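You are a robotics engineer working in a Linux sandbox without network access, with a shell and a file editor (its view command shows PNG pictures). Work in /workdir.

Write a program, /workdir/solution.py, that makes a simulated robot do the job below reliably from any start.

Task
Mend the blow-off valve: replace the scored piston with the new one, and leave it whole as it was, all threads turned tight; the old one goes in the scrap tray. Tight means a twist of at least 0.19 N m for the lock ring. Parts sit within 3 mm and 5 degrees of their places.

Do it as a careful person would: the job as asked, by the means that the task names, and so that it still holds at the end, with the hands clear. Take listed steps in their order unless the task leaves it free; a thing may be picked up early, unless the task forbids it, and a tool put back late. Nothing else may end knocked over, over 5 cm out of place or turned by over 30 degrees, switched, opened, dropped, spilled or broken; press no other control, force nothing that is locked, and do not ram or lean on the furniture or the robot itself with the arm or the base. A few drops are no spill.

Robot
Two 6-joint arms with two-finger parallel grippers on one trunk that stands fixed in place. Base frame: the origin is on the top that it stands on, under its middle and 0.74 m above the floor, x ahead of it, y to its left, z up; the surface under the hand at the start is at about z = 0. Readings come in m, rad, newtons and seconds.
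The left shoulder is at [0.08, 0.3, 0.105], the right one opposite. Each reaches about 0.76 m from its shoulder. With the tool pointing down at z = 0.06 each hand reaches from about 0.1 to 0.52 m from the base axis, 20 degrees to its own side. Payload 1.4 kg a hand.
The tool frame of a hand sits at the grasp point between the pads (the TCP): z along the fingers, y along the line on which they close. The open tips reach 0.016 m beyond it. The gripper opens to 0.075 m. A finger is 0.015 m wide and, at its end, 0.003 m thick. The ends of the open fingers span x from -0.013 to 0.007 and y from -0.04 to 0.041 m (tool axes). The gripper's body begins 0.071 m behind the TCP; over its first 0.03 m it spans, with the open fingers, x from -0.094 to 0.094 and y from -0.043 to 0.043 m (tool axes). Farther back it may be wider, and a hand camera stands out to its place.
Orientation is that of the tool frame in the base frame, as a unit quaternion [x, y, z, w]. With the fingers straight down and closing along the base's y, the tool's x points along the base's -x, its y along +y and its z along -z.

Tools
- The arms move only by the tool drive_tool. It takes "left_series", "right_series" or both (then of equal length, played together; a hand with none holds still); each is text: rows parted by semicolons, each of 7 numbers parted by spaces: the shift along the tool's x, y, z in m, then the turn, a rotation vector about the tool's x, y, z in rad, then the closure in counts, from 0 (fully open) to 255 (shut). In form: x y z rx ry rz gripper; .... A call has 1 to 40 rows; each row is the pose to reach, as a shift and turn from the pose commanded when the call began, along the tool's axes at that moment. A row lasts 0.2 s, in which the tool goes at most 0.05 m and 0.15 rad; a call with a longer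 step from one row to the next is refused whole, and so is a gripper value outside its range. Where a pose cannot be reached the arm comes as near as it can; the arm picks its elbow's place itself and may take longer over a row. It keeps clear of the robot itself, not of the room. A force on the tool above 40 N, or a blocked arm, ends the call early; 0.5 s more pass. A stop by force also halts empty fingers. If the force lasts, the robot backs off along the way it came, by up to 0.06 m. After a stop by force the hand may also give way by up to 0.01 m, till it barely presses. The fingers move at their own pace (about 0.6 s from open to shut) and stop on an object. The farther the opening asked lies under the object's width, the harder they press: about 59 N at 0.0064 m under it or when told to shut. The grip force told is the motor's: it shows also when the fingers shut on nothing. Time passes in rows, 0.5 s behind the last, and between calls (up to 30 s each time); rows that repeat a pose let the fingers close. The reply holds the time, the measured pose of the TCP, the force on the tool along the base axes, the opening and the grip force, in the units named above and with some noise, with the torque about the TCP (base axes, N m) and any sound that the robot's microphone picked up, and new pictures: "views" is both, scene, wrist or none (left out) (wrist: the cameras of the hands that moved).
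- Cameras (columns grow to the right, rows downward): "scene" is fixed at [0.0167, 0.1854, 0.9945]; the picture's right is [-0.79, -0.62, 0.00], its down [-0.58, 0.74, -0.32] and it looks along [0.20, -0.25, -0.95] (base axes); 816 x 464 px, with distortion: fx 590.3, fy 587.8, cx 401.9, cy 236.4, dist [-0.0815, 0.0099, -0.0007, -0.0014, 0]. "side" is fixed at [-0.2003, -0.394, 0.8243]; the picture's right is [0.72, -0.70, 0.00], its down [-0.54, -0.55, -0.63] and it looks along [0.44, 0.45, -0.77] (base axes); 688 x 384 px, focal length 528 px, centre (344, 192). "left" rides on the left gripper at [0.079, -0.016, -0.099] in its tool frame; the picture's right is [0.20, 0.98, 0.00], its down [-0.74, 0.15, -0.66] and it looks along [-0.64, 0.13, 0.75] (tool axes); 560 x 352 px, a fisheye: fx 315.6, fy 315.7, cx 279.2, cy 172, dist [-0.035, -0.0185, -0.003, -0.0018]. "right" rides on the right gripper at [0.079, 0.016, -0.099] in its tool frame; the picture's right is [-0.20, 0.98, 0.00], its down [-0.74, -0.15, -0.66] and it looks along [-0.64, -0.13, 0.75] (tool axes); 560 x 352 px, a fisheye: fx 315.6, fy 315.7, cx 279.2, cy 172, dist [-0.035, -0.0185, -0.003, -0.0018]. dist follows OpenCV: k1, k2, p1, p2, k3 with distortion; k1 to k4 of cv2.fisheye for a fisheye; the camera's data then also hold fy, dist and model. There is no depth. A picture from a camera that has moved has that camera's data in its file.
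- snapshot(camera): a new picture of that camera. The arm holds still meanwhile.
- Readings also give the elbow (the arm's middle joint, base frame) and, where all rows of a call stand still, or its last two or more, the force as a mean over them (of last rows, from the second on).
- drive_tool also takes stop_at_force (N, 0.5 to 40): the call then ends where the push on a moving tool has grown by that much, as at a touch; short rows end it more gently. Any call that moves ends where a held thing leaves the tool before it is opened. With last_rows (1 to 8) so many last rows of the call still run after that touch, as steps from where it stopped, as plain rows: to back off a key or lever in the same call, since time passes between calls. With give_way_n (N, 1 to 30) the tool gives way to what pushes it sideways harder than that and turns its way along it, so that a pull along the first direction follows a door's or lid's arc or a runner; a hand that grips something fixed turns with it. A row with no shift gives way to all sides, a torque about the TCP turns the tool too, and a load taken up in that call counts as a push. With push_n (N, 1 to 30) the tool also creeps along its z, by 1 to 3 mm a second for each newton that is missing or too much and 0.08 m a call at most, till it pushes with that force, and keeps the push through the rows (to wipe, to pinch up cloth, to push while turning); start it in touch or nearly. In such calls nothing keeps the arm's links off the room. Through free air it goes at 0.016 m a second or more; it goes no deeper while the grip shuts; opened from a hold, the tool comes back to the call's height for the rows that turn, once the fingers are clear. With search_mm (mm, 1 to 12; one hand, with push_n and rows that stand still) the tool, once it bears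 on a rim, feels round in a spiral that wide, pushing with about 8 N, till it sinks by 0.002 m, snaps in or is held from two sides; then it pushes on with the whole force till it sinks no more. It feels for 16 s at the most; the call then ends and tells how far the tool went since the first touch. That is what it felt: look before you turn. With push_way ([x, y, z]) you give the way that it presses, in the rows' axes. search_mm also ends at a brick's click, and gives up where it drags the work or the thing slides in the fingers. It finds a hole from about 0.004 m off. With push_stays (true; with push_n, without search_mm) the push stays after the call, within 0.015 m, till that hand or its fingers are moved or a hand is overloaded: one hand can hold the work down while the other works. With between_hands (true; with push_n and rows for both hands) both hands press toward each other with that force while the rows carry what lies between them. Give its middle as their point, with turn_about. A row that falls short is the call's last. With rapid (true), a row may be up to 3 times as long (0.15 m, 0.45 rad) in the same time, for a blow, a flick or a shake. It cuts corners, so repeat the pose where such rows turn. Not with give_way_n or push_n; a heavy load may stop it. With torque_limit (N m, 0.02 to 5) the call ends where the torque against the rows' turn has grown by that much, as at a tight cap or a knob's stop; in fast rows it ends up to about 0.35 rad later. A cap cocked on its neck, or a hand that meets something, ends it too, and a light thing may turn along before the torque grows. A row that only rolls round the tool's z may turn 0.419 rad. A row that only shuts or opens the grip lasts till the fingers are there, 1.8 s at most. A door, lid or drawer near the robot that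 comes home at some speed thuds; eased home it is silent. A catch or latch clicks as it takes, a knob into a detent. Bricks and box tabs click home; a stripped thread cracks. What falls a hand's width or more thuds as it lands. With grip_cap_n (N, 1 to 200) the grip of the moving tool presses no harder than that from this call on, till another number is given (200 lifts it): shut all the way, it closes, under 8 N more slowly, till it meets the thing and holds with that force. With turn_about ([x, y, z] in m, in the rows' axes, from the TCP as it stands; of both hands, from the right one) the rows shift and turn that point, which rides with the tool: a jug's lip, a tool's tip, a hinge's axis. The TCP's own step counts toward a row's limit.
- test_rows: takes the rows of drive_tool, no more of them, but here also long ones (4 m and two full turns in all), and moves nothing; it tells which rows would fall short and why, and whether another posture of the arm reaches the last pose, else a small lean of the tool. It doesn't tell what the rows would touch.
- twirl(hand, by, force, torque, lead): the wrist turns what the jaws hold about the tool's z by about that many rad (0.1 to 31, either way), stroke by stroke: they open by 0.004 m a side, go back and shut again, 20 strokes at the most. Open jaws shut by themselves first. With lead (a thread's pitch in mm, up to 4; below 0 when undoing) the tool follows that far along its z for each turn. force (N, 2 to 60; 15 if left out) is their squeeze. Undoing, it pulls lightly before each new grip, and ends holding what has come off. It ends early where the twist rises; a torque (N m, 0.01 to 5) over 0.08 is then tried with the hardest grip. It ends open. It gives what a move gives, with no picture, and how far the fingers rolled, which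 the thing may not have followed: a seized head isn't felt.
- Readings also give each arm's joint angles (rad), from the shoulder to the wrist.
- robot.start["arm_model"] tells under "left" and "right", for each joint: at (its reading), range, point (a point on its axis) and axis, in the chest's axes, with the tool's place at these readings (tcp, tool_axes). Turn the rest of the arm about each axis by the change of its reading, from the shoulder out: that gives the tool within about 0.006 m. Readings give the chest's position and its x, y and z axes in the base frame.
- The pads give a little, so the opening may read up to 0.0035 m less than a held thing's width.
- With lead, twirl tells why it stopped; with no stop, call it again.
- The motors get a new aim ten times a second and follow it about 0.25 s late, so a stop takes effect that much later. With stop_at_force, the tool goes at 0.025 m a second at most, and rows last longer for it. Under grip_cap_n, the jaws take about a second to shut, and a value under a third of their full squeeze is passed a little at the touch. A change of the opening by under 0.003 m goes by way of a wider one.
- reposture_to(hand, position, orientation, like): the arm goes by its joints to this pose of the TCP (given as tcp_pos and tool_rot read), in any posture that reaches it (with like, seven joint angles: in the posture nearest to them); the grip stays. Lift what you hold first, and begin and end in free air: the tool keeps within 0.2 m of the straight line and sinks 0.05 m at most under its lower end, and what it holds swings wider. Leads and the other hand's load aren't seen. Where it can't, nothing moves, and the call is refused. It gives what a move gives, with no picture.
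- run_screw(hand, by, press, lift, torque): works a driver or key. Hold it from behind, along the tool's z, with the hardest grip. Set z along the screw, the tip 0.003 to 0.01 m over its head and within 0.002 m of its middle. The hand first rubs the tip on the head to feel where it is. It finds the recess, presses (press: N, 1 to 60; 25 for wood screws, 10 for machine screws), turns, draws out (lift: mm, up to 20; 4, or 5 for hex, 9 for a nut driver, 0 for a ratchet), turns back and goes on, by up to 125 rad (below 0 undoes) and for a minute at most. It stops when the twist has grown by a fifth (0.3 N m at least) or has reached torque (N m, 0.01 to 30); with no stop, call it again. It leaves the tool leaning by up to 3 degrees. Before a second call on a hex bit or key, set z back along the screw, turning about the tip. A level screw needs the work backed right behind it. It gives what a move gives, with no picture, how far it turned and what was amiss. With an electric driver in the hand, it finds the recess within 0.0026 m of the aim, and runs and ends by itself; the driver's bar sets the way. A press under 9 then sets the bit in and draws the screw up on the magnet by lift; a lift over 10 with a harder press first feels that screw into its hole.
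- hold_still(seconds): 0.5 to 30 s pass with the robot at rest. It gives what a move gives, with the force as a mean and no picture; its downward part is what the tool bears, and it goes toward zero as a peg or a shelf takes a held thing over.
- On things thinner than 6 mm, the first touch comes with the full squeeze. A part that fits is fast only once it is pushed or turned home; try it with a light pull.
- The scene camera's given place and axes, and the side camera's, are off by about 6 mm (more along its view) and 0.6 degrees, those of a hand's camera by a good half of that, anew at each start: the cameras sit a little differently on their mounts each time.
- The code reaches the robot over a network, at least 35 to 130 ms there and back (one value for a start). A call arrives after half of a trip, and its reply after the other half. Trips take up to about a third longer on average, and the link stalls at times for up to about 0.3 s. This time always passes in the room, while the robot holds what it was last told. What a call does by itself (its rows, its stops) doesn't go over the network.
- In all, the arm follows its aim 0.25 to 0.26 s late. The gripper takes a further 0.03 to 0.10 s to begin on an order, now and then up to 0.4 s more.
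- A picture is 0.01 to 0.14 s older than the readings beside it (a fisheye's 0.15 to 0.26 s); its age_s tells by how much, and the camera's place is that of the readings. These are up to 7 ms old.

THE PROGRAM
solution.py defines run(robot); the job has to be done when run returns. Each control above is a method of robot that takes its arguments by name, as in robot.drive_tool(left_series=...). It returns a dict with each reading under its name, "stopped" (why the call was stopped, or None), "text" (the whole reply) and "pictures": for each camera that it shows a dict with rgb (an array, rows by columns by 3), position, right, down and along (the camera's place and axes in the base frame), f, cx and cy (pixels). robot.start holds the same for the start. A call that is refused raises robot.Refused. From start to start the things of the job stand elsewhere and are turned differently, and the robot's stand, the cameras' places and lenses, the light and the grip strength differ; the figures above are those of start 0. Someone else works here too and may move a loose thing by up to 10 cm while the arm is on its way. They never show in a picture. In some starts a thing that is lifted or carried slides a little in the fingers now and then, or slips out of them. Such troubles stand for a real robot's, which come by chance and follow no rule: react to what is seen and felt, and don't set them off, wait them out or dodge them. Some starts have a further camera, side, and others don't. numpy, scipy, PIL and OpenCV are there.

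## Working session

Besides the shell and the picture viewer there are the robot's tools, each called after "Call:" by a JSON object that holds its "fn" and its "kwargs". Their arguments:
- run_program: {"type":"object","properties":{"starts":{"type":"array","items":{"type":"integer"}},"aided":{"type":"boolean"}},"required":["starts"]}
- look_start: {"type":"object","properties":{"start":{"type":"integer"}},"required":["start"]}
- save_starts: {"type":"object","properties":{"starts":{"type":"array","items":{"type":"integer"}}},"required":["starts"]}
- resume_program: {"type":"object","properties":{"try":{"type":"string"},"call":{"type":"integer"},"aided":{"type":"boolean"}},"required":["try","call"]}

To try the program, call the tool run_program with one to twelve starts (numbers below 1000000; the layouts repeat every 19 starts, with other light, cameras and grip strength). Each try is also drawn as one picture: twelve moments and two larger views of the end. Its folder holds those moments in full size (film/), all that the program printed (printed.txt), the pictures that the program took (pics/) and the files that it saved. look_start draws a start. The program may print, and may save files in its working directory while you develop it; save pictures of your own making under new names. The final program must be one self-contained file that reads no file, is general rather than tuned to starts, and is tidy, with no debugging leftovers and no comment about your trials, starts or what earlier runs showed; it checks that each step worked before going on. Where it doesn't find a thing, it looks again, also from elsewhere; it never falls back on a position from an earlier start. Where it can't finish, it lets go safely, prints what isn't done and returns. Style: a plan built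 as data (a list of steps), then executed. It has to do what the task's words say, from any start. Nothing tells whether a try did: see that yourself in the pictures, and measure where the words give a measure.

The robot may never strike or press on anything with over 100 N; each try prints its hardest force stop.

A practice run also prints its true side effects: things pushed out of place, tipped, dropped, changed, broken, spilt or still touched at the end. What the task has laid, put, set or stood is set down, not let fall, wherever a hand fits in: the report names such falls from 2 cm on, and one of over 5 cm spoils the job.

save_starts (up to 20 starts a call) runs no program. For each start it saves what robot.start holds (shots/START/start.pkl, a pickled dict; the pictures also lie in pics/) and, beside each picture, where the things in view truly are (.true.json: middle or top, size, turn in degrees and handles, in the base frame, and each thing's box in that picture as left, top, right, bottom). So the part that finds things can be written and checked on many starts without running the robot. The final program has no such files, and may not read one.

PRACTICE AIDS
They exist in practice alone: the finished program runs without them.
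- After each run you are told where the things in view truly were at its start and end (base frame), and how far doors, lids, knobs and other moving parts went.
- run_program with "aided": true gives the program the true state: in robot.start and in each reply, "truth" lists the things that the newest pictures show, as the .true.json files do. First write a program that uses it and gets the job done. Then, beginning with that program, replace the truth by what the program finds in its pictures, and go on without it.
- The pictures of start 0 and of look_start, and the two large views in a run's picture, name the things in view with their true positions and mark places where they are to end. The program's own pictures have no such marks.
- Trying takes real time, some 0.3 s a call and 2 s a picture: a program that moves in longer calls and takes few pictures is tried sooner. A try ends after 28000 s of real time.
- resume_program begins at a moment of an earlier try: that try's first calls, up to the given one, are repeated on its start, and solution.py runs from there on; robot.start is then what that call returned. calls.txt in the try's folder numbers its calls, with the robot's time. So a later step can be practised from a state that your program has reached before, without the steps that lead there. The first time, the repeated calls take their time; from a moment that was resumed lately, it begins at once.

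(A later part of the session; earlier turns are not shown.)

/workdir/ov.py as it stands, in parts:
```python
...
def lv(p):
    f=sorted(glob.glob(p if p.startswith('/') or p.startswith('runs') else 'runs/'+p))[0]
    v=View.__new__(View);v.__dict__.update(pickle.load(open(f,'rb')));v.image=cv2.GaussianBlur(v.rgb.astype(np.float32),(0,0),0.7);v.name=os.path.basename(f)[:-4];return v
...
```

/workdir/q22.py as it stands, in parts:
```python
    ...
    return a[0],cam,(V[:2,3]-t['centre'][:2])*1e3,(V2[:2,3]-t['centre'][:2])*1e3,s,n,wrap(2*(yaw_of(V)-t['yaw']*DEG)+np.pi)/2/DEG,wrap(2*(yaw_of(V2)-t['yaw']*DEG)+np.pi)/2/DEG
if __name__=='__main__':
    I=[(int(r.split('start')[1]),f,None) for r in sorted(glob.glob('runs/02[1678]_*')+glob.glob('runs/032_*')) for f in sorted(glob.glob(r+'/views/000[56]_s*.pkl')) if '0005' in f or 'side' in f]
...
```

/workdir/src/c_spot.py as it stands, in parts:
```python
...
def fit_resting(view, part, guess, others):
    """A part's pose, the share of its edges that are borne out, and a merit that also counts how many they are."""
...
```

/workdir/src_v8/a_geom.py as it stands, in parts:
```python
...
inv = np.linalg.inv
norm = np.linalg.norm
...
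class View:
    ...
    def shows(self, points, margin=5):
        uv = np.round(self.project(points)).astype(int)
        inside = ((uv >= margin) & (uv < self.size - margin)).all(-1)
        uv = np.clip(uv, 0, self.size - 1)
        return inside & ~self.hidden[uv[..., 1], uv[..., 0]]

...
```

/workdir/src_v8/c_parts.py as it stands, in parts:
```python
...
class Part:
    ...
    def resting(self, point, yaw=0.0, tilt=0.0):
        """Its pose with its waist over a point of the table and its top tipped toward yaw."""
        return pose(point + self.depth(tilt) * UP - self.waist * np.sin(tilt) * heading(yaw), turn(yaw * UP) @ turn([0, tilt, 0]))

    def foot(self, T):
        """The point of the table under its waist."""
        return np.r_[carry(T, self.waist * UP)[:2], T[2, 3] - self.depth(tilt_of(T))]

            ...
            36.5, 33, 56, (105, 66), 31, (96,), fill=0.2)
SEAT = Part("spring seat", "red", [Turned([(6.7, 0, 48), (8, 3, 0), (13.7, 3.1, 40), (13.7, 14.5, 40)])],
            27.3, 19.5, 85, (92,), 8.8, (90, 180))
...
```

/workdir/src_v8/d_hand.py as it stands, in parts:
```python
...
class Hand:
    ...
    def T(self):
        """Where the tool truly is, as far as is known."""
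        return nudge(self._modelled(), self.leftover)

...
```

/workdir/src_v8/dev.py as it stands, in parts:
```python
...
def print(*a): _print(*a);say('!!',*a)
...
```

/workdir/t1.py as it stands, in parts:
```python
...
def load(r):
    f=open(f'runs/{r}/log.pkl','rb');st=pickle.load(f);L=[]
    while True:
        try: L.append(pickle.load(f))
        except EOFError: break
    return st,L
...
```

```bash
cd /workdir && cat > q24.py <<'E'
from ov import *
from multiprocessing import Pool
def one(f):
    cv2.setNumThreads(1)
    d=pickle.load(open(f,'rb'))
    if 'spring seat' not in d.get('loose',{}) or 'spring seat' not in d['truth']: return None
    t=d['truth']['spring seat']
    if 10<t['tilt']<170 or t['centre'][2]>0.012: return None
    v=lv(f);T=v.loose['spring seat'];p=SEAT.foot(T)*[1,1,0]
    tcp=(v.T@inv(v.mount))[:3,3]
    if norm((tcp-p)[:2])>0.13 or v.held or not v.shows(p[None])[0]: return None
    U,su,mu=fit_resting(v,SEAT,SEAT.resting(p,0,0),[])
    if su<0.6: return None
    F,sf,mf=fit_resting(v,SEAT,SEAT.resting(SEAT.foot(U)*[1,1,0],0,np.pi),[])
    return f,t['tilt'],tcp[2]*1e3,norm((tcp-p)[:2])*1e3,su,mu/(su-.45),sf,mf/(sf-.45)
if __name__=='__main__':
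    fs=sorted(glob.glob('runs/02[15678]_*/views/*_[lr]_.pkl')+glob.glob('runs/032*/views/*_[lr]_.pkl'))
    with Pool(2) as p: R=[r for r in p.map(one,fs,20) if r]
    pickle.dump(R,open('q24.pkl','wb'))
    for r in sorted(R,key=lambda r:(r[1]>90,r[6]*r[7]-r[4]*r[5])): print(r[0][5:].replace('/views',''),'t%.0f z%.0f d%.0f  up %.2f n%.0f  flip %.2f n%.0f'%r[1:],' extra %.2f'%((r[6]*r[7]-r[4]*r[5])/max(r[7]-r[5],1)))
E
time python3 q24.py
```

```text
026_start2004/0317_l_.pkl t0 z57 d106  up 0.80 n94  flip 0.56 n118  extra -0.37
026_start2004/0313_l_.pkl t0 z58 d105  up 0.80 n94  flip 0.57 n118  extra -0.35
028_start2022/0275_l_.pkl t0 z20 d99  up 0.83 n104  flip 0.69 n118  extra -0.33
032_start2024/0383_r_.pkl t0 z24 d118  up 0.66 n73  flip 0.62 n75  extra -0.82
028_start2018/0209_l_.pkl t0 z109 d104  up 0.84 n77  flip 0.51 n125  extra -0.02
028_start2018/0311_l_.pkl t0 z154 d97  up 0.86 n77  flip 0.53 n125  extra -0.01
028_start2014/0125_r_.pkl t0 z122 d127  up 0.86 n77  flip 0.53 n125  extra -0.01
028_start2022/0289_l_.pkl t0 z108 d105  up 0.83 n77  flip 0.51 n125  extra -0.01
021_start61/0213_l_.pkl t0 z24 d78  up 0.83 n70  flip 0.49 n118  extra -0.00
028_start2018/0363_l_.pkl t0 z155 d98  up 0.87 n77  flip 0.53 n125  extra -0.00
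028_start2015/0152_l_.pkl t0 z81 d118  up 0.85 n37  flip 0.62 n51  extra -0.00
028_start2015/0188_l_.pkl t0 z110 d103  up 0.85 n77  flip 0.52 n125  extra 0.00
028_start2018/0212_l_.pkl t0 z109 d101  up 0.83 n77  flip 0.51 n125  extra 0.00
021_start63/0194_l_.pkl t0 z26 d64  up 0.83 n77  flip 0.51 n125  extra 0.00
028_start2015/0207_l_.pkl t0 z42 d107  up 0.83 n77  flip 0.51 n125  extra 0.00
028_start2018/0161_r_.pkl t0 z81 d127  up 0.86 n77  flip 0.53 n125  extra 0.00
028_start2015/0221_l_.pkl t0 z111 d103  up 0.85 n77  flip 0.53 n125  extra 0.00
028_start2018/0179_l_.pkl t0 z82 d69  up 0.85 n42  flip 0.54 n67  extra 0.00
028_start2018/0337_l_.pkl t0 z156 d98  up 0.86 n77  flip 0.53 n125  extra 0.00
028_start2015/0203_l_.pkl t0 z42 d106  up 0.84 n77  flip 0.52 n125  extra 0.00
028_start2015/0224_l_.pkl t0 z53 d101  up 0.83 n77  flip 0.51 n125  extra 0.00
028_start2018/0193_l_.pkl t0 z109 d104  up 0.85 n77  flip 0.53 n125  extra 0.00
028_start2018/0163_r_.pkl t0 z79 d129  up 0.86 n77  flip 0.53 n125  extra 0.01
028_start2014/0143_r_.pkl t0 z123 d127  up 0.83 n77  flip 0.51 n125  extra 0.01
028_start2018/0303_l_.pkl t0 z156 d78  up 0.85 n77  flip 0.53 n125  extra 0.01
032_start2020/0228_r_.pkl t0 z82 d74  up 0.79 n77  flip 0.49 n125  extra 0.01
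028_start2018/0355_l_.pkl t0 z156 d77  up 0.85 n77  flip 0.53 n125  extra 0.01
032_start2020/0230_r_.pkl t0 z56 d76  up 0.77 n77  flip 0.48 n125  extra 0.01
021_start61/0176_l_.pkl t0 z111 d96  up 0.85 n77  flip 0.53 n125  extra 0.01
028_start2015/0199_l_.pkl t0 z42 d105  up 0.85 n77  flip 0.53 n125  extra 0.01
021_start60/0145_l_.pkl t0 z109 d92  up 0.82 n77  flip 0.51 n125  extra 0.01
021_start63/0142_l_.pkl t0 z107 d65  up 0.84 n77  flip 0.52 n125  extra 0.02
028_start2022/0213_l_.pkl t0 z109 d124  up 0.83 n77  flip 0.52 n125  extra 0.02
021_start63/0188_l_.pkl t0 z112 d61  up 0.83 n77  flip 0.51 n125  extra 0.02
021_start68/0180_l_.pkl t0 z113 d127  up 0.86 n77  flip 0.54 n125  extra 0.02
021_start60/0224_l_.pkl t0 z26 d80  up 0.85 n12  flip 0.85 n13  extra 0.85
028_start2015/0150_l_.pkl t0 z123 d120  up 0.85 n51  flip 0.44 n101  extra 0.02
028_start2018/0176_l_.pkl t0 z110 d82  up 0.86 n49  flip 0.50 n87  extra 0.03
032_start2020/0253_l_.pkl t0 z57 d70  up 0.85 n77  flip 0.53 n125  extra 0.02
028_start2018/0230_l_.pkl t0 z24 d96  up 0.81 n75  flip 0.50 n123  extra 0.02
028_start2022/0294_l_.pkl t0 z27 d99  up 0.84 n77  flip 0.52 n125  extra 0.02
028_start2015/0195_l_.pkl t0 z43 d103  up 0.83 n77  flip 0.52 n125  extra 0.02
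028_start2018/0196_l_.pkl t0 z56 d97  up 0.83 n76  flip 0.51 n125  extra 0.02
021_start63/0191_l_.pkl t0 z56 d64  up 0.82 n77  flip 0.52 n125  extra 0.03
028_start2017/0372_l_.pkl t0 z108 d17  up 0.85 n77  flip 0.53 n125  extra 0.03
028_start2020/0251_l_.pkl t0 z51 d98  up 0.82 n77  flip 0.52 n125  extra 0.03
028_start2018/0159_r_.pkl t0 z124 d130  up 0.86 n77  flip 0.54 n125  extra 0.03
028_start2022/0292_l_.pkl t0 z56 d100  up 0.83 n77  flip 0.52 n125  extra 0.03
032_start2012/0323_r_.pkl t0 z108 d105  up 0.84 n77  flip 0.53 n125  extra 0.03
028_start2018/0226_l_.pkl t0 z24 d96  up 0.80 n75  flip 0.50 n123  extra 0.03
028_start2019/0725_l_.pkl t0 z110 d16  up 0.79 n77  flip 0.50 n125  extra 0.03
028_start2015/0191_l_.pkl t0 z55 d101  up 0.85 n77  flip 0.54 n125  extra 0.03
021_start67/0127_l_.pkl t0 z106 d16  up 0.85 n77  flip 0.54 n125  extra 0.03
028_start2018/0222_l_.pkl t0 z24 d94  up 0.83 n75  flip 0.52 n123  extra 0.03
028_start2018/0329_l_.pkl t0 z155 d78  up 0.86 n77  flip 0.54 n125  extra 0.04
028_start2020/0245_l_.pkl t0 z112 d108  up 0.82 n77  flip 0.52 n125  extra 0.04
028_start2014/0145_r_.pkl t0 z82 d125  up 0.85 n77  flip 0.54 n125  extra 0.04
028_start2018/0198_l_.pkl t0 z21 d95  up 0.86 n48  flip 0.54 n79  extra 0.06
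028_start2015/0227_l_.pkl t0 z19 d102  up 0.82 n77  flip 0.52 n125  extra 0.04
028_start2014/0602_r_.pkl t0 z109 d111  up 0.86 n77  flip 0.54 n125  extra 0.04
021_start68/0214_l_.pkl t0 z27 d79  up 0.81 n43  flip 0.40 n91  extra 0.04
032_start2023/0297_r_.pkl t0 z82 d66  up 0.82 n39  flip 0.44 n77  extra 0.05
028_start2014/0127_r_.pkl t0 z84 d128  up 0.84 n77  flip 0.54 n125  extra 0.04
026_start2004/0434_l_.pkl t0 z110 d106  up 0.85 n77  flip 0.54 n125  extra 0.04
032_start2024/0380_r_.pkl t0 z24 d119  up 0.73 n69  flip 0.76 n69  extra 2.17
026_start1005/0376_r_.pkl t0 z38 d7  up 0.84 n90  flip 0.66 n118  extra 0.08
032_start2020/0147_l_.pkl t0 z108 d18  up 0.83 n77  flip 0.53 n125  extra 0.05
021_start60/0218_l_.pkl t0 z112 d93  up 0.85 n77  flip 0.54 n125  extra 0.05
026_start2004/0439_r_.pkl t0 z105 d16  up 0.86 n77  flip 0.55 n125  extra 0.05
021_start62/0168_l_.pkl t0 z108 d63  up 0.84 n77  flip 0.54 n125  extra 0.05
021_start61/0181_l_.pkl t0 z52 d96  up 0.85 n77  flip 0.55 n125  extra 0.05
028_start2014/0147_r_.pkl t0 z81 d128  up 0.85 n77  flip 0.54 n125  extra 0.05
026_start1005/0318_l_.pkl t0 z28 d66  up 0.83 n77  flip 0.53 n125  extra 0.06
021_start60/0189_l_.pkl t0 z81 d92  up 0.84 n44  flip 0.56 n71  extra 0.11
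028_start2014/0444_r_.pkl t0 z116 d126  up 0.85 n77  flip 0.54 n125  extra 0.06
028_start2017/0375_l_.pkl t0 z110 d15  up 0.86 n77  flip 0.56 n125  extra 0.06
021_start63/0218_l_.pkl t0 z36 d1  up 0.83 n77  flip 0.54 n125  extra 0.06
032_start2014/0588_r_.pkl t0 z38 d1  up 0.83 n75  flip 0.53 n123  extra 0.06
021_start61/0231_l_.pkl t0 z108 d14  up 0.85 n77  flip 0.55 n125  extra 0.06
028_start2020/0248_l_.pkl t0 z83 d98  up 0.81 n77  flip 0.53 n125  extra 0.07
026_start2001/0319_l_.pkl t0 z109 d16  up 0.83 n77  flip 0.54 n125  extra 0.07
021_start68/0186_l_.pkl t0 z52 d128  up 0.85 n77  flip 0.55 n125  extra 0.07
028_start2014/0215_r_.pkl t0 z113 d126  up 0.86 n77  flip 0.55 n125  extra 0.07
026_start1005/0178_r_.pkl t0 z109 d49  up 0.86 n77  flip 0.56 n125  extra 0.07
021_start62/0174_l_.pkl t0 z54 d53  up 0.84 n77  flip 0.54 n125  extra 0.07
032_start2020/0388_r_.pkl t0 z25 d3  up 0.75 n77  flip 0.49 n125  extra 0.07
021_start68/0183_l_.pkl t0 z82 d127  up 0.86 n77  flip 0.56 n125  extra 0.07
028_start2022/0315_l_.pkl t0 z109 d15  up 0.86 n77  flip 0.56 n125  extra 0.08
028_start2018/0309_l_.pkl t0 z155 d109  up 0.84 n66  flip 0.52 n114  extra 0.08
028_start2018/0128_l_.pkl t0 z85 d127  up 0.86 n46  flip 0.46 n95  extra 0.07
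028_start2015/0229_l_.pkl t0 z21 d103  up 0.84 n77  flip 0.55 n125  extra 0.08
028_start2011/0470_r_.pkl t0 z110 d15  up 0.86 n77  flip 0.56 n125  extra 0.08
026_start1005/0347_r_.pkl t0 z114 d110  up 0.85 n77  flip 0.55 n125  extra 0.08
021_start60/0185_l_.pkl t0 z109 d101  up 0.84 n45  flip 0.58 n71  extra 0.14
032_start2014/0585_r_.pkl t0 z108 d15  up 0.85 n77  flip 0.55 n125  extra 0.08
032_start2020/0385_r_.pkl t0 z21 d3  up 0.76 n77  flip 0.50 n125  extra 0.08
021_start61/0125_l_.pkl t0 z108 d16  up 0.86 n77  flip 0.56 n125  extra 0.08
028_start2022/0320_l_.pkl t0 z18 d2  up 0.81 n77  flip 0.53 n125  extra 0.08
032_start2024/0375_r_.pkl t0 z111 d122  up 0.87 n77  flip 0.57 n125  extra 0.09
026_start1005/0204_r_.pkl t0 z109 d40  up 0.84 n71  flip 0.58 n111  extra 0.11
032_start2011/0234_r_.pkl t0 z108 d14  up 0.83 n77  flip 0.55 n125  extra 0.09
028_start2020/0321_l_.pkl t0 z110 d105  up 0.82 n77  flip 0.54 n125  extra 0.09
028_start2020/0326_l_.pkl t0 z28 d97  up 0.85 n58  flip 0.50 n107  extra 0.09
021_start63/0124_l_.pkl t0 z108 d16  up 0.84 n77  flip 0.55 n125  extra 0.09
032_start2023/0542_r_.pkl t0 z109 d16  up 0.86 n77  flip 0.56 n125  extra 0.09
032_start2023/0299_r_.pkl t0 z51 d66  up 0.84 n48  flip 0.47 n96  extra 0.09
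026_start1005/0378_r_.pkl t0 z20 d8  up 0.75 n100  flip 0.68 n118  extra 0.25
021_start62/0171_l_.pkl t0 z82 d54  up 0.83 n77  flip 0.55 n125  extra 0.10
021_start62/0123_l_.pkl t0 z108 d16  up 0.85 n77  flip 0.56 n125  extra 0.10
021_start60/0222_l_.pkl t0 z57 d79  up 0.84 n52  flip 0.49 n100  extra 0.10
026_start2004/0394_l_.pkl t0 z21 d9  up 0.64 n104  flip 0.61 n118  extra 0.35
021_start66/0243_r_.pkl t0 z111 d15  up 0.84 n77  flip 0.55 n125  extra 0.10
028_start2018/0215_l_.pkl t0 z56 d89  up 0.85 n55  flip 0.50 n103  extra 0.10
021_start63/0215_l_.pkl t0 z107 d15  up 0.82 n77  flip 0.54 n125  extra 0.10
028_start2020/0318_l_.pkl t0 z110 d97  up 0.83 n77  flip 0.55 n125  extra 0.10
021_start62/0176_l_.pkl t0 z51 d52  up 0.84 n77  flip 0.56 n125  extra 0.10
032_start2012/0170_l_.pkl t0 z21 d2  up 0.75 n77  flip 0.50 n125  extra 0.11
021_start61/0179_l_.pkl t0 z81 d97  up 0.86 n77  flip 0.57 n125  extra 0.11
032_start2012/0181_l_.pkl t0 z107 d16  up 0.86 n77  flip 0.57 n125  extra 0.11
028_start2022/0318_l_.pkl t0 z39 d1  up 0.82 n77  flip 0.55 n125  extra 0.11
021_start68/0153_l_.pkl t0 z105 d69  up 0.85 n38  flip 0.48 n77  extra 0.13
028_start2020/0350_l_.pkl t0 z39 d2  up 0.81 n77  flip 0.54 n125  extra 0.11
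032_start2020/0225_r_.pkl t0 z110 d75  up 0.79 n77  flip 0.53 n125  extra 0.11
028_start2018/0361_l_.pkl t0 z155 d110  up 0.86 n59  flip 0.52 n108  extra 0.11
032_start2014/0288_r_.pkl t0 z108 d16  up 0.83 n77  flip 0.55 n125  extra 0.11
032_start2011/0431_r_.pkl t0 z111 d15  up 0.82 n77  flip 0.55 n125  extra 0.11
032_start2023/0294_r_.pkl t0 z114 d58  up 0.85 n43  flip 0.46 n91  extra 0.11
026_start2001/0121_l_.pkl t0 z109 d16  up 0.83 n77  flip 0.56 n125  extra 0.11
028_start2019/0733_l_.pkl t0 z18 d3  up 0.81 n75  flip 0.54 n123  extra 0.12
021_start66/0248_r_.pkl t0 z18 d2  up 0.78 n77  flip 0.53 n125  extra 0.12
028_start2020/0347_l_.pkl t0 z108 d14  up 0.84 n77  flip 0.56 n125  extra 0.12
026_start2004/0206_r_.pkl t0 z109 d60  up 0.86 n53  flip 0.59 n87  extra 0.17
021_start66/0246_r_.pkl t0 z38 d2  up 0.83 n77  flip 0.56 n125  extra 0.12
021_start58/0236_l_.pkl t0 z14 d2  up 0.80 n75  flip 0.53 n123  extra 0.12
021_start57/0244_r_.pkl t0 z109 d14  up 0.84 n77  flip 0.56 n125  extra 0.12
021_start60/0248_l_.pkl t0 z109 d15  up 0.84 n77  flip 0.56 n125  extra 0.12
032_start2024/0487_l_.pkl t0 z21 d1  up 0.82 n77  flip 0.55 n125  extra 0.12
028_start2018/0335_l_.pkl t0 z155 d110  up 0.84 n61  flip 0.52 n109  extra 0.12
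028_start2018/0218_l_.pkl t0 z54 d96  up 0.84 n57  flip 0.51 n105  extra 0.12
021_start58/0234_l_.pkl t0 z32 d2  up 0.80 n75  flip 0.54 n123  extra 0.13
032_start2011/0409_r_.pkl t0 z37 d2  up 0.83 n77  flip 0.56 n125  extra 0.13
021_start63/0221_l_.pkl t0 z17 d2  up 0.79 n77  flip 0.54 n125  extra 0.13
028_start2020/0324_l_.pkl t0 z56 d97  up 0.83 n77  flip 0.56 n125  extra 0.13
032_start2023/0536_l_.pkl t0 z110 d15  up 0.86 n77  flip 0.58 n125  extra 0.13
021_start62/0227_l_.pkl t0 z111 d16  up 0.85 n77  flip 0.57 n125  extra 0.13
028_start2014/0605_r_.pkl t0 z106 d16  up 0.85 n77  flip 0.57 n125  extra 0.13
028_start2019/0731_l_.pkl t0 z38 d2  up 0.80 n75  flip 0.54 n123  extra 0.13
032_start2011/0434_r_.pkl t0 z39 d2  up 0.82 n77  flip 0.55 n125  extra 0.13
028_start2019/0728_l_.pkl t0 z109 d15  up 0.83 n77  flip 0.56 n125  extra 0.13
032_start2023/0366_r_.pkl t0 z108 d16  up 0.86 n77  flip 0.58 n125  extra 0.13
026_start2001/0322_l_.pkl t0 z38 d1  up 0.79 n75  flip 0.54 n123  extra 0.13
026_start1005/0224_r_.pkl t0 z114 d68  up 0.86 n77  flip 0.58 n125  extra 0.13
021_start58/0127_l_.pkl t0 z108 d16  up 0.82 n77  flip 0.55 n125  extra 0.14
032_start2024/0459_l_.pkl t0 z109 d15  up 0.84 n77  flip 0.57 n125  extra 0.14
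026_start2004/0319_l_.pkl t0 z28 d105  up 0.61 n104  flip 0.59 n118  extra 0.47
032_start2024/0169_l_.pkl t0 z109 d15  up 0.84 n77  flip 0.57 n125  extra 0.14
021_start66/0126_r_.pkl t0 z109 d17  up 0.84 n77  flip 0.57 n125  extra 0.14
026_start1005/0389_r_.pkl t0 z111 d105  up 0.84 n77  flip 0.57 n125  extra 0.14
032_start2014/0567_r_.pkl t0 z37 d1  up 0.84 n75  flip 0.56 n123  extra 0.14
032_start2012/0354_l_.pkl t0 z113 d15  up 0.86 n77  flip 0.58 n125  extra 0.14
028_start2014/0450_r_.pkl t0 z36 d1  up 0.81 n77  flip 0.55 n125  extra 0.14
026_start1005/0235_l_.pkl t0 z54 d66  up 0.83 n77  flip 0.57 n125  extra 0.14
028_start2014/0452_r_.pkl t0 z17 d2  up 0.79 n77  flip 0.54 n125  extra 0.14
028_start2022/0118_l_.pkl t0 z109 d15  up 0.84 n77  flip 0.57 n125  extra 0.14
032_start2012/0357_l_.pkl t0 z42 d2  up 0.83 n77  flip 0.57 n125  extra 0.14
021_start65/0124_l_.pkl t0 z107 d16  up 0.85 n77  flip 0.58 n125  extra 0.15
021_start61/0211_l_.pkl t0 z55 d78  up 0.86 n45  flip 0.49 n93  extra 0.15
021_start67/0283_l_.pkl t0 z112 d14  up 0.84 n77  flip 0.58 n125  extra 0.15
032_start2024/0464_l_.pkl t0 z20 d1  up 0.78 n77  flip 0.54 n125  extra 0.15
032_start2024/0462_l_.pkl t0 z39 d2  up 0.86 n77  flip 0.58 n125  extra 0.15
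021_start59/0209_r_.pkl t0 z110 d15  up 0.86 n77  flip 0.58 n125  extra 0.15
032_start2023/0545_r_.pkl t0 z40 d1  up 0.82 n75  flip 0.56 n123  extra 0.15
032_start2020/0250_l_.pkl t0 z109 d76  up 0.85 n74  flip 0.57 n123  extra 0.15
026_start1005/0316_l_.pkl t0 z27 d66  up 0.84 n77  flip 0.57 n125  extra 0.15
026_start1005/0124_l_.pkl t0 z108 d15  up 0.86 n77  flip 0.59 n125  extra 0.15
021_start68/0239_l_.pkl t0 z19 d2  up 0.76 n77  flip 0.53 n125  extra 0.15
026_start1005/0306_r_.pkl t0 z110 d66  up 0.85 n52  flip 0.59 n87  extra 0.21
028_start2014/0122_r_.pkl t0 z107 d15  up 0.83 n77  flip 0.57 n125  extra 0.15
021_start62/0230_l_.pkl t0 z41 d2  up 0.83 n75  flip 0.57 n123  extra 0.15
028_start2020/0242_l_.pkl t0 z113 d98  up 0.83 n77  flip 0.57 n125  extra 0.15
021_start59/0217_r_.pkl t0 z110 d15  up 0.85 n77  flip 0.58 n125  extra 0.16
026_start2001/0324_l_.pkl t0 z18 d2  up 0.77 n75  flip 0.53 n123  extra 0.16
026_start2004/0416_l_.pkl t0 z20 d8  up 0.70 n100  flip 0.66 n118  extra 0.42
032_start2023/0547_r_.pkl t0 z20 d3  up 0.78 n77  flip 0.54 n125  extra 0.16
032_start2014/0569_r_.pkl t0 z18 d2  up 0.80 n77  flip 0.55 n125  extra 0.16
032_start2020/0255_l_.pkl t0 z21 d70  up 0.85 n49  flip 0.57 n87  extra 0.20
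021_start61/0237_l_.pkl t0 z18 d2  up 0.83 n75  flip 0.57 n123  extra 0.16
021_start62/0232_l_.pkl t0 z22 d1  up 0.71 n75  flip 0.50 n123  extra 0.16
028_start2016/0370_r_.pkl t0 z110 d48  up 0.83 n77  flip 0.57 n125  extra 0.16
021_start57/0130_r_.pkl t0 z108 d15  up 0.84 n77  flip 0.58 n125  extra 0.16
028_start2017/0380_l_.pkl t0 z18 d1  up 0.79 n75  flip 0.55 n123  extra 0.16
032_start2011/0425_l_.pkl t0 z107 d16  up 0.86 n77  flip 0.59 n125  extra 0.16
026_start2004/0414_l_.pkl t0 z36 d7  up 0.81 n92  flip 0.70 n118  extra 0.30
< truncated lines 194-201 >
...  up 0.79 n77  flip 0.56 n123  extra 0.17
021_start65/0223_l_.pkl t0 z21 d2  up 0.79 n77  flip 0.55 n125  extra 0.17
032_start2023/0125_r_.pkl t0 z107 d16  up 0.85 n77  flip 0.59 n125  extra 0.17
026_start2004/0125_r_.pkl t0 z107 d14  up 0.86 n77  flip 0.60 n125  extra 0.17
028_start2014/0447_r_.pkl t0 z108 d16  up 0.84 n77  flip 0.58 n125  extra 0.17
026_start1005/0314_l_.pkl t0 z57 d65  up 0.85 n77  flip 0.59 n125  extra 0.17
021_start68/0234_l_.pkl t0 z111 d14  up 0.85 n77  flip 0.59 n125  extra 0.17
032_start2024/0485_l_.pkl t0 z41 d2  up 0.84 n77  flip 0.58 n125  extra 0.17
026_start2004/0392_l_.pkl t0 z39 d8  up 0.79 n92  flip 0.69 n118  extra 0.32
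032_start2023/0369_r_.pkl t0 z38 d1  up 0.82 n77  flip 0.57 n125  extra 0.18
026_start2004/0442_r_.pkl t0 z42 d1  up 0.85 n77  flip 0.59 n125  extra 0.18
028_start2015/0127_l_.pkl t0 z108 d16  up 0.82 n77  flip 0.57 n125  extra 0.18
021_start61/0235_l_.pkl t0 z39 d2  up 0.86 n75  flip 0.59 n123  extra 0.18
028_start2017/0378_l_.pkl t0 z38 d2  up 0.85 n75  flip 0.59 n123  extra 0.18
026_start1005/0232_l_.pkl t0 z82 d66  up 0.85 n77  flip 0.59 n125  extra 0.18
021_start61/0208_l_.pkl t0 z109 d68  up 0.86 n51  flip 0.54 n98  extra 0.19
021_start64/0126_l_.pkl t0 z107 d17  up 0.86 n77  flip 0.60 n125  extra 0.18
028_start2014/0608_r_.pkl t0 z36 d1  up 0.84 n77  flip 0.59 n125  extra 0.18
032_start2012/0168_l_.pkl t0 z40 d2  up 0.84 n77  flip 0.59 n125  extra 0.18
032_start2024/0325_r_.pkl t0 z109 d10  up 0.86 n77  flip 0.60 n125  extra 0.19
021_start59/0122_r_.pkl t0 z108 d15  up 0.85 n77  flip 0.60 n125  extra 0.19
032_start2020/0497_l_.pkl t0 z110 d15  up 0.87 n77  flip 0.60 n125  extra 0.19
032_start2011/0352_r_.pkl t0 z25 d61  up 0.84 n75  flip 0.58 n123  extra 0.19
032_start2014/0564_r_.pkl t0 z106 d14  up 0.84 n77  flip 0.59 n125  extra 0.19
028_start2021/0118_l_.pkl t0 z108 d15  up 0.86 n77  flip 0.60 n125  extra 0.19
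032_start2020/0502_l_.pkl t0 z20 d1  up 0.78 n77  flip 0.55 n125  extra 0.19
026_start1005/0373_r_.pkl t0 z109 d108  up 0.85 n77  flip 0.60 n125  extra 0.19
021_start59/0222_r_.pkl t0 z18 d2  up 0.83 n77  flip 0.59 n125  extra 0.19
032_start2011/0411_r_.pkl t0 z19 d2  up 0.75 n77  flip 0.54 n125  extra 0.19
021_start57/0248_r_.pkl t0 z36 d2  up 0.85 n75  flip 0.59 n123  extra 0.20
028_start2016/0373_r_.pkl t0 z110 d15  up 0.83 n77  flip 0.58 n125  extra 0.20
021_start61/0143_l_.pkl t0 z109 d69  up 0.86 n50  flip 0.54 n98  extra 0.20
032_start2011/0406_r_.pkl t0 z108 d15  up 0.85 n77  flip 0.60 n125  extra 0.21
026_start1005/0229_l_.pkl t0 z110 d68  up 0.85 n77  flip 0.60 n125  extra 0.21
021_start60/0126_l_.pkl t0 z108 d16  up 0.82 n77  flip 0.59 n125  extra 0.21
021_start67/0286_l_.pkl t0 z40 d2  up 0.82 n75  flip 0.59 n123  extra 0.21
028_start2016/0344_r_.pkl t0 z111 d50  up 0.82 n77  flip 0.59 n125  extra 0.21
021_start59/0220_r_.pkl t0 z38 d1  up 0.83 n77  flip 0.59 n125  extra 0.22
032_start2020/0500_l_.pkl t0 z41 d1  up 0.86 n77  flip 0.61 n125  extra 0.22
021_start65/0218_l_.pkl t0 z114 d15  up 0.85 n77  flip 0.61 n125  extra 0.22
021_start68/0237_l_.pkl t0 z38 d1  up 0.82 n77  flip 0.59 n125  extra 0.22
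021_start64/0224_l_.pkl t0 z111 d14  up 0.85 n77  flip 0.61 n125  extra 0.22
021_start58/0230_l_.pkl t0 z104 d16  up 0.81 n77  flip 0.58 n125  extra 0.22
028_start2011/0477_r_.pkl t0 z21 d1  up 0.74 n77  flip 0.54 n125  extra 0.22
028_start2016/0376_r_.pkl t0 z38 d1  up 0.83 n77  flip 0.60 n125  extra 0.22
028_start2016/0116_r_.pkl t0 z109 d16  up 0.84 n77  flip 0.60 n125  extra 0.22
026_start2004/0444_r_.pkl t0 z22 d1  up 0.81 n77  flip 0.58 n125  extra 0.22
021_start67/0288_l_.pkl t0 z19 d1  up 0.70 n75  flip 0.51 n123  extra 0.22
028_start2020/0352_l_.pkl t0 z19 d2  up 0.78 n77  flip 0.57 n125  extra 0.22
026_start1005/0295_r_.pkl t0 z29 d70  up 0.79 n77  flip 0.61 n118  extra 0.26
028_start2021/0216_r_.pkl t0 z109 d52  up 0.86 n77  flip 0.61 n125  extra 0.22
028_start2012/0628_l_.pkl t0 z21 d2  up 0.78 n77  flip 0.56 n125  extra 0.23
021_start65/0221_l_.pkl t0 z41 d1  up 0.84 n77  flip 0.60 n125  extra 0.23
026_start1005/0311_l_.pkl t0 z109 d69  up 0.85 n77  flip 0.61 n125  extra 0.23
032_start2020/0382_r_.pkl t0 z38 d2  up 0.77 n77  flip 0.56 n125  extra 0.23
032_start2011/0437_r_.pkl t0 z19 d2  up 0.74 n77  flip 0.54 n125  extra 0.23
028_start2011/0464_l_.pkl t0 z111 d112  up 0.86 n77  flip 0.62 n125  extra 0.23
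021_start57/0250_r_.pkl t0 z17 d1  up 0.79 n75  flip 0.57 n123  extra 0.23
028_start2016/0327_r_.pkl t0 z110 d15  up 0.84 n77  flip 0.61 n125  extra 0.24
026_start2004/0411_l_.pkl t0 z110 d110  up 0.84 n77  flip 0.61 n125  extra 0.24
021_start64/0238_l_.pkl t0 z39 d2  up 0.80 n77  flip 0.58 n125  extra 0.24
021_start67/0291_l_.pkl t0 z20 d2  up 0.74 n75  flip 0.54 n123  extra 0.24
026_start1005/0394_l_.pkl t0 z107 d15  up 0.86 n77  flip 0.62 n125  extra 0.24
021_start60/0251_l_.pkl t0 z36 d2  up 0.79 n75  flip 0.58 n123  extra 0.25
026_start1005/0350_r_.pkl t0 z40 d8  up 0.80 n90  flip 0.71 n118  extra 0.42
026_start1005/0400_l_.pkl t0 z21 d2  up 0.82 n77  flip 0.60 n125  extra 0.25
028_start2016/0332_r_.pkl t0 z19 d2  up 0.81 n77  flip 0.59 n125  extra 0.25
032_start2020/0379_r_.pkl t0 z110 d16  up 0.84 n77  flip 0.62 n125  extra 0.25
026_start1005/0397_l_.pkl t0 z42 d1  up 0.83 n77  flip 0.61 n125  extra 0.25
028_start2011/0473_r_.pkl t0 z41 d2  up 0.82 n77  flip 0.60 n125  extra 0.26
028_start2016/0378_r_.pkl t0 z19 d1  up 0.83 n77  flip 0.61 n125  extra 0.26
028_start2012/0626_l_.pkl t0 z42 d2  up 0.84 n77  flip 0.62 n125  extra 0.27
021_start60/0253_l_.pkl t0 z16 d1  up 0.76 n75  flip 0.57 n123  extra 0.27
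028_start2011/0475_r_.pkl t0 z19 d1  up 0.71 n75  flip 0.54 n123  extra 0.27
032_start2011/0252_r_.pkl t0 z108 d53  up 0.83 n61  flip 0.58 n109  extra 0.27
028_start2016/0347_r_.pkl t0 z39 d5  up 0.81 n77  flip 0.61 n125  extra 0.27
021_start64/0235_l_.pkl t0 z110 d14  up 0.84 n77  flip 0.62 n125  extra 0.28
026_start1005/0352_r_.pkl t0 z20 d7  up 0.63 n104  flip 0.67 n118  extra 0.97
028_start2016/0240_l_.pkl t0 z20 d120  up 0.85 n84  flip 0.70 n122  extra 0.36
032_start2024/0479_l_.pkl t0 z109 d16  up 0.87 n77  flip 0.64 n125  extra 0.28
032_start2012/0359_l_.pkl t0 z23 d2  up 0.79 n77  flip 0.60 n125  extra 0.29
028_start2016/0330_r_.pkl t0 z40 d1  up 0.86 n77  flip 0.64 n125  extra 0.30
028_start2016/0349_r_.pkl t0 z19 d4  up 0.84 n77  flip 0.63 n125  extra 0.30
032_start2012/0219_l_.pkl t0 z111 d93  up 0.87 n77  flip 0.65 n125  extra 0.30
032_start2020/0494_l_.pkl t0 z107 d111  up 0.85 n77  flip 0.64 n125  extra 0.31
021_start64/0240_l_.pkl t0 z19 d2  up 0.78 n77  flip 0.61 n125  extra 0.33
032_start2011/0347_r_.pkl t0 z109 d58  up 0.86 n75  flip 0.65 n123  extra 0.33
028_start2021/0171_r_.pkl t0 z112 d66  up 0.87 n77  flip 0.66 n125  extra 0.34
028_start2012/0620_l_.pkl t0 z110 d15  up 0.86 n77  flip 0.66 n125  extra 0.35
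032_start2012/0164_l_.pkl t0 z110 d15  up 0.85 n77  flip 0.66 n125  extra 0.35
026_start2004/0389_l_.pkl t0 z112 d109  up 0.85 n77  flip 0.66 n125  extra 0.36
028_start2022/0273_l_.pkl t0 z45 d101  up 0.78 n96  flip 0.79 n118  extra 0.81
028_start2021/0178_r_.pkl t0 z112 d65  up 0.87 n77  flip 0.68 n125  extra 0.38
032_start2011/0350_r_.pkl t0 z56 d61  up 0.85 n75  flip 0.67 n123  extra 0.38
032_start2012/0224_l_.pkl t0 z52 d93  up 0.84 n77  flip 0.67 n125  extra 0.38
026_start1005/0289_r_.pkl t0 z109 d52  up 0.86 n77  flip 0.68 n125  extra 0.39
032_start2012/0222_l_.pkl t0 z78 d92  up 0.84 n77  flip 0.68 n125  extra 0.42
032_start2024/0482_l_.pkl t0 z113 d15  up 0.86 n77  flip 0.70 n125  extra 0.43
028_start2016/0237_l_.pkl t0 z48 d122  up 0.86 n77  flip 0.70 n125  extra 0.44
028_start2013/0217_l_.pkl t180 z50 d67  up 0.82 n46  flip 0.65 n84  extra 0.46
028_start2012/0483_r_.pkl t180 z111 d109  up 0.85 n77  flip 0.67 n125  extra 0.37
028_start2012/0449_r_.pkl t180 z109 d109  up 0.85 n77  flip 0.67 n125  extra 0.38
032_start2025/0245_r_.pkl t180 z111 d108  up 0.86 n77  flip 0.67 n125  extra 0.38
032_start2023/0395_l_.pkl t180 z108 d109  up 0.86 n77  flip 0.68 n125  extra 0.38
028_start2012/0397_r_.pkl t180 z110 d109  up 0.86 n77  flip 0.68 n125  extra 0.39
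032_start2025/0307_r_.pkl t180 z111 d108  up 0.85 n77  flip 0.68 n125  extra 0.39
028_start2017/0300_l_.pkl t180 z21 d6  up 0.78 n98  flip 0.81 n118  extra 0.94
028_start2012/0414_r_.pkl t180 z111 d108  up 0.85 n77  flip 0.68 n125  extra 0.39
028_start2012/0380_r_.pkl t180 z111 d110  up 0.86 n77  flip 0.68 n125  extra 0.41
032_start2025/0344_r_.pkl t180 z23 d5  up 0.77 n102  flip 0.83 n118  extra 1.23
032_start2025/0292_r_.pkl t180 z110 d108  up 0.86 n77  flip 0.68 n125  extra 0.41
032_start2025/0215_r_.pkl t180 z110 d108  up 0.86 n77  flip 0.69 n125  extra 0.42
028_start2013/0219_l_.pkl t180 z18 d67  up 0.82 n43  flip 0.66 n84  extra 0.49
028_start2012/0528_l_.pkl t180 z20 d7  up 0.73 n100  flip 0.79 n118  extra 1.12
032_start2023/0499_l_.pkl t180 z27 d4  up 0.77 n100  flip 0.82 n118  extra 1.12
028_start2022/0339_l_.pkl t180 z111 d109  up 0.84 n77  flip 0.68 n125  extra 0.42
032_start2025/0322_r_.pkl t180 z109 d109  up 0.85 n77  flip 0.69 n125  extra 0.43
032_start2023/0491_l_.pkl t180 z27 d3  up 0.76 n100  flip 0.82 n118  extra 1.15
028_start2013/0315_l_.pkl t180 z40 d1  up 0.82 n75  flip 0.67 n123  extra 0.43
032_start2023/0495_l_.pkl t180 z27 d3  up 0.75 n100  flip 0.82 n118  extra 1.16
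032_start2025/0230_r_.pkl t180 z108 d110  up 0.86 n77  flip 0.70 n125  extra 0.44
032_start2025/0277_r_.pkl t180 z110 d109  up 0.86 n77  flip 0.70 n125  extra 0.44
032_start2023/0487_l_.pkl t180 z27 d6  up 0.75 n100  flip 0.81 n118  extra 1.17
032_start2025/0260_r_.pkl t180 z110 d108  up 0.86 n77  flip 0.70 n125  extra 0.44
028_start2012/0431_r_.pkl t180 z112 d109  up 0.85 n77  flip 0.70 n125  extra 0.45
028_start2022/0355_l_.pkl t180 z37 d2  up 0.82 n77  flip 0.68 n125  extra 0.46
032_start2023/0464_l_.pkl t180 z110 d51  up 0.86 n77  flip 0.71 n125  extra 0.47
028_start2022/0349_l_.pkl t180 z110 d108  up 0.84 n77  flip 0.70 n125  extra 0.47
028_start2012/0500_r_.pkl t180 z111 d109  up 0.86 n77  flip 0.71 n125  extra 0.48
028_start2012/0523_l_.pkl t180 z111 d109  up 0.86 n77  flip 0.71 n125  extra 0.48
032_start2023/0479_l_.pkl t180 z113 d107  up 0.85 n77  flip 0.71 n125  extra 0.48
028_start2012/0466_r_.pkl t180 z111 d109  up 0.86 n77  flip 0.72 n125  extra 0.51
028_start2012/0526_l_.pkl t180 z39 d6  up 0.82 n90  flip 0.84 n118  extra 0.90
028_start2019/0591_l_.pkl t180 z24 d7  up 0.60 n102  flip 0.74 n118  extra 1.59
032_start2025/0339_r_.pkl t180 z108 d108  up 0.86 n77  flip 0.73 n125  extra 0.53
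028_start2013/0317_l_.pkl t180 z17 d2  up 0.78 n75  flip 0.69 n123  extra 0.53
028_start2017/0175_l_.pkl t180 z50 d117  up 0.84 n77  flip 0.72 n125  extra 0.54
028_start2014/0469_r_.pkl t180 z39 d2  up 0.83 n77  flip 0.72 n125  extra 0.54
032_start2025/0342_r_.pkl t180 z40 d7  up 0.81 n90  flip 0.85 n118  extra 0.96
028_start2019/0589_l_.pkl t180 z41 d6  up 0.79 n84  flip 0.80 n118  extra 0.82
028_start2017/0295_l_.pkl t180 z111 d108  up 0.86 n77  flip 0.75 n125  extra 0.58
028_start2017/0170_l_.pkl t180 z110 d125  up 0.86 n77  flip 0.75 n125  extra 0.59
028_start2017/0298_l_.pkl t180 z38 d7  up 0.85 n84  flip 0.84 n118  extra 0.83
032_start2023/0483_l_.pkl t180 z43 d6  up 0.82 n84  flip 0.83 n118  extra 0.84
028_start2022/0352_l_.pkl t180 z106 d15  up 0.84 n77  flip 0.75 n125  extra 0.60
028_start2017/0273_l_.pkl t180 z39 d1  up 0.83 n75  flip 0.74 n123  extra 0.61
028_start2019/0586_l_.pkl t180 z111 d109  up 0.81 n77  flip 0.74 n125  extra 0.61
028_start2014/0466_r_.pkl t180 z108 d16  up 0.85 n77  flip 0.76 n125  extra 0.62
032_start2025/0297_l_.pkl t180 z109 d15  up 0.84 n77  flip 0.75 n125  extra 0.62
028_start2017/0173_l_.pkl t180 z81 d117  up 0.84 n77  flip 0.76 n125  extra 0.63
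028_start2017/0276_l_.pkl t180 z20 d1  up 0.85 n75  flip 0.77 n123  extra 0.64
032_start2025/0267_l_.pkl t180 z110 d16  up 0.86 n77  flip 0.78 n125  extra 0.65
028_start2017/0128_l_.pkl t180 z84 d99  up 0.85 n77  flip 0.77 n125  extra 0.65
032_start2025/0329_l_.pkl t180 z109 d15  up 0.85 n77  flip 0.78 n125  extra 0.66
032_start2025/0235_l_.pkl t180 z109 d14  up 0.84 n77  flip 0.78 n125  extra 0.68
028_start2014/0499_r_.pkl t180 z110 d14  up 0.85 n77  flip 0.78 n125  extra 0.68
028_start2017/0288_l_.pkl t180 z108 d15  up 0.85 n77  flip 0.79 n125  extra 0.69
032_start2025/0220_l_.pkl t180 z108 d15  up 0.84 n77  flip 0.78 n125  extra 0.69
028_start2012/0368_l_.pkl t180 z110 d15  up 0.86 n77  flip 0.80 n125  extra 0.69
028_start2013/0311_l_.pkl t180 z109 d14  up 0.84 n77  flip 0.79 n125  extra 0.71
028_start2014/0471_r_.pkl t180 z17 d1  up 0.78 n75  flip 0.74 n125  extra 0.68
032_start2025/0282_l_.pkl t180 z109 d14  up 0.84 n77  flip 0.79 n125  extra 0.71
032_start2025/0250_l_.pkl t180 z108 d15  up 0.84 n77  flip 0.79 n125  extra 0.71
032_start2025/0205_l_.pkl t180 z110 d15  up 0.84 n77  flip 0.80 n125  extra 0.72
032_start2025/0312_l_.pkl t180 z110 d15  up 0.85 n77  flip 0.80 n125  extra 0.73
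032_start2020/0402_l_.pkl t180 z109 d15  up 0.85 n77  flip 0.81 n125  extra 0.74
028_start2012/0420_l_.pkl t180 z107 d16  up 0.85 n77  flip 0.81 n125  extra 0.74
028_start2022/0332_l_.pkl t180 z110 d15  up 0.84 n77  flip 0.80 n125  extra 0.74
028_start2012/0403_l_.pkl t180 z108 d15  up 0.83 n77  flip 0.80 n125  extra 0.75
028_start2017/0270_l_.pkl t180 z111 d14  up 0.85 n77  flip 0.81 n125  extra 0.75
028_start2012/0437_l_.pkl t180 z110 d15  up 0.86 n77  flip 0.82 n125  extra 0.75
028_start2017/0267_l_.pkl t180 z110 d15  up 0.85 n77  flip 0.81 n125  extra 0.76
032_start2020/0405_l_.pkl t180 z112 d15  up 0.84 n77  flip 0.81 n125  extra 0.76
028_start2012/0506_l_.pkl t180 z110 d15  up 0.86 n77  flip 0.82 n125  extra 0.76
028_start2017/0126_l_.pkl t180 z122 d98  up 0.87 n50  flip 0.82 n98  extra 0.78
028_start2022/0357_l_.pkl t180 z16 d1  up 0.79 n77  flip 0.78 n125  extra 0.78
028_start2012/0472_l_.pkl t180 z108 d15  up 0.85 n77  flip 0.82 n125  extra 0.78
028_start2022/0342_l_.pkl t180 z107 d15  up 0.83 n77  flip 0.81 n125  extra 0.78
028_start2012/0386_l_.pkl t180 z108 d15  up 0.85 n77  flip 0.83 n125  extra 0.80
028_start2014/0506_r_.pkl t180 z110 d15  up 0.83 n77  flip 0.82 n125  extra 0.81
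028_start2012/0455_l_.pkl t180 z108 d15  up 0.84 n77  flip 0.83 n125  extra 0.81
028_start2019/0143_l_.pkl t180 z81 d73  up 0.80 n44  flip 0.82 n92  extra 0.84
028_start2012/0489_l_.pkl t180 z109 d14  up 0.84 n77  flip 0.84 n125  extra 0.85
028_start2019/0141_l_.pkl t180 z82 d73  up 0.80 n47  flip 0.83 n95  extra 0.85
032_start2020/0410_l_.pkl t180 z25 d6  up 0.86 n69  flip 0.86 n117  extra 0.85
028_start2019/0124_l_.pkl t180 z84 d73  up 0.79 n44  flip 0.82 n92  extra 0.85
028_start2014/0511_r_.pkl t180 z22 d7  up 0.85 n69  flip 0.85 n117  extra 0.86
028_start2014/0509_r_.pkl t180 z41 d6  up 0.84 n71  flip 0.85 n119  extra 0.86
032_start2020/0408_l_.pkl t180 z40 d5  up 0.86 n69  flip 0.85 n119  extra 0.85
real	0m38.364s
user	0m54.692s
sys	0m15.606s
```

```bash
cd /workdir && grep -n -E "^(==|!!|--|DROP)|found|truth spring seat|STOP" runs/032_start2026/out.txt | awk '/DROP spring seat/,0' | cut -c1-170 | uniq -f1 | head -60
```

```text
340:DROP spring seat from [ -4.6  74.8 154. ]
343:!! lay_aside (spring seat): the fingers have shut on nothing
344:-- recover spring seat
345:-- free_hand
347:-- locate spring seat
348:-- park
351:      found spring seat None
352:      truth spring seat [308  67  25] y-117 t0
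354:      found spring seat None
355:      truth spring seat [308  67  25] y-117 t0
357:      found spring seat None
358:      truth spring seat [308  67  25] y-117 t0
359:-- park
361:      found spring seat None
362:      truth spring seat [308  67  25] y-117 t0
364:      found spring seat None
365:      truth spring seat [308  67  25] y-117 t0
367:      found spring seat None
368:      truth spring seat [308  67  25] y-117 t0
370:      found spring seat None
371:      truth spring seat [308  67  25] y-117 t0
373:      found spring seat None
374:      truth spring seat [308  67  25] y-117 t0
376:      found spring seat None
377:      truth spring seat [308  67  25] y-117 t0
379:      found spring seat None
380:      truth spring seat [308  67  25] y-117 t0
381:-- park
384:      found spring seat None
385:      truth spring seat [308  67  25] y-117 t0
387:      found spring seat None
388:      truth spring seat [308  67  25] y-117 t0
393:      found spring seat (array([297.2, 107. ,  -1.6]), 'tilt 179 way -66')
394:      truth spring seat [308  67  25] y-117 t0
395:-- park
403:-- pick_up spring seat right
404:-- park
405:-- train
425:      found spring seat (array([313.2,  81. ,  -3.5]), 'tilt 88 way 130')
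426:      truth spring seat [308  67  25] y-117 t0
427:      found spring seat (array([313.2,  81. ,  -3.5]), 'tilt 88 way 130')
428:      truth spring seat [308  67  25] y-117 t0
433:-- pick_up spring seat right
440:      found spring seat (array([304. ,  82.2,   0.7]), 'tilt 90 way -124')
441:      truth spring seat [308  67  25] y-117 t0
442:      found spring seat (array([304. ,  82.2,   0.7]), 'tilt 90 way -124')
443:      truth spring seat [308  67  25] y-117 t0
448:-- pick_up spring seat right
457:      found spring seat (array([310.8,  77.9,   1.9]), 'tilt 90 way -137')
458:      truth spring seat [308  67  25] y-117 t0
459:      found spring seat (array([310.8,  77.9,   1.9]), 'tilt 90 way -137')
460:      truth spring seat [308  67  25] y-117 t0
466:      found spring seat (array([308.3,  75.1,   5.7]), 'tilt 89 way -143')
467:      truth spring seat [308  67  25] y-117 t0
472:-- pick_up spring seat right
481:      found spring seat (array([310.6,  75.9,  -0.2]), 'tilt 0 way -177')
482:      truth spring seat [308  67  25] y-117 t0
483:      found spring seat (array([310.6,  75.9,  -0.2]), 'tilt 0 way -177')
484:      truth spring seat [308  67  25] y-117 t0
488:-- pick_up spring seat right
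```

```bash
cd /workdir && cat runs/*/printed.txt | grep -v -E "lock ring is home|valve is whole|^$" | grep -E "^(lay_aside|scrap|put_on|screw_on|survey|Giving)" | sed -E 's/[0-9.]+/N/g' | cut -c1-130 | sort | uniq -c | sort -rn | head -40; grep -h "STOP" runs/*/out.txt | sed -E 's/[0-9.]+/N/g' | cut -c1-120 | sort | uniq -c | sort -rn | head
```

```text
     19 put_on (new piston): the fingers have shut on nothing
     18 scrap (scored piston): the fingers have shut on nothing
     14 screw_on (lock ring): the lock ring does not stand where it should
     14 lay_aside (lock ring): the fingers have shut on nothing
     13 put_on (new piston): the new piston does not stand where it should
     12 lay_aside (dome): the fingers have shut on nothing
     11 scrap (scored piston): something is in the way of the scored piston
      9 put_on (spring): the fingers have shut on nothing
      9 put_on (spring seat): the fingers have shut on nothing
      9 lay_aside (spring seat): the fingers have shut on nothing
      8 scrap (scored piston): the scored piston is not where it should be
      8 lay_aside (spring): the fingers have shut on nothing
      7 screw_on (lock ring): the lock ring is not where it should be
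      7 put_on (spring seat): the spring seat is not where it should be
      7 lay_aside (lock ring): the left hand fell short
      7 lay_aside (dome): the right hand fell short
      6 put_on (spring seat): the right hand fell short
      6 put_on (spring seat): the left hand fell short
      6 put_on (new piston): the new piston does not sit in its place
      5 put_on (spring): the spring is not where it should be
      5 put_on (dome): the fingers have shut on nothing
      5 put_on (dome): the dome is not where it should be
      3 screw_on (lock ring): the fingers have shut on nothing
      3 scrap (scored piston): the scrap tray is not where it should be
      3 put_on (new piston): the new piston is not where it should be
      3 put_on (dome): the dome slid in the fingers
      3 lay_aside (dome): the dome is not where it should be
      2 screw_on (lock ring): the lock ring does not sit in its place
      2 put_on (spring seat): the spring seat will not stand where it can be picked up
      2 put_on (spring seat): the spring seat does not stand where it should
      2 put_on (spring seat): something is in the way of the spring seat
      2 put_on (new piston): stopped in row N (left hand): the held thing left the tool; the commanded pose is now the measured one
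      2 lay_aside (spring seat): the spring seat will not stand where it can be picked up
      2 lay_aside (dome): stopped in row N (right hand): the held thing left the tool; the commanded pose is now the measured one
      1 scrap (scored piston): the scored piston does not stand where it should
      1 scrap (scored piston): stopped in row N (right hand): the held thing left the tool; the commanded pose is now the measured one
      1 put_on (spring): the spring does not stand where it should
      1 put_on (spring): the right hand fell short
      1 put_on (spring seat): the spring seat does not go into its place
      1 put_on (new piston): stopped in row N (right hand): the held thing left the tool; the commanded pose is now the measured one
     17    # N drive_tool STOP stopped in row N (right hand): the force on the tool changed
      7    # N drive_tool STOP stopped in row N (left hand): the held thing left the tool; the commanded pose is now the measure
      4    # N drive_tool STOP stopped in row N (right hand): the held thing left the tool; the commanded pose is now the measur
      4    # N drive_tool STOP stopped in row N (right hand): the force on the tool changed by as much as was asked; the command
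      2    # N drive_tool STOP stopped in row N (left hand): the torque grew by the amount asked; the commanded pose is now the 
      1    # N twirl STOP the grip shut on nothing
      1    # N drive_tool STOP stopped in row N (right hand): the force on the tool passed its limit at N N (the readings are fr
      1    # N drive_tool STOP stopped in row N (left hand): the force on the tool changed 
```

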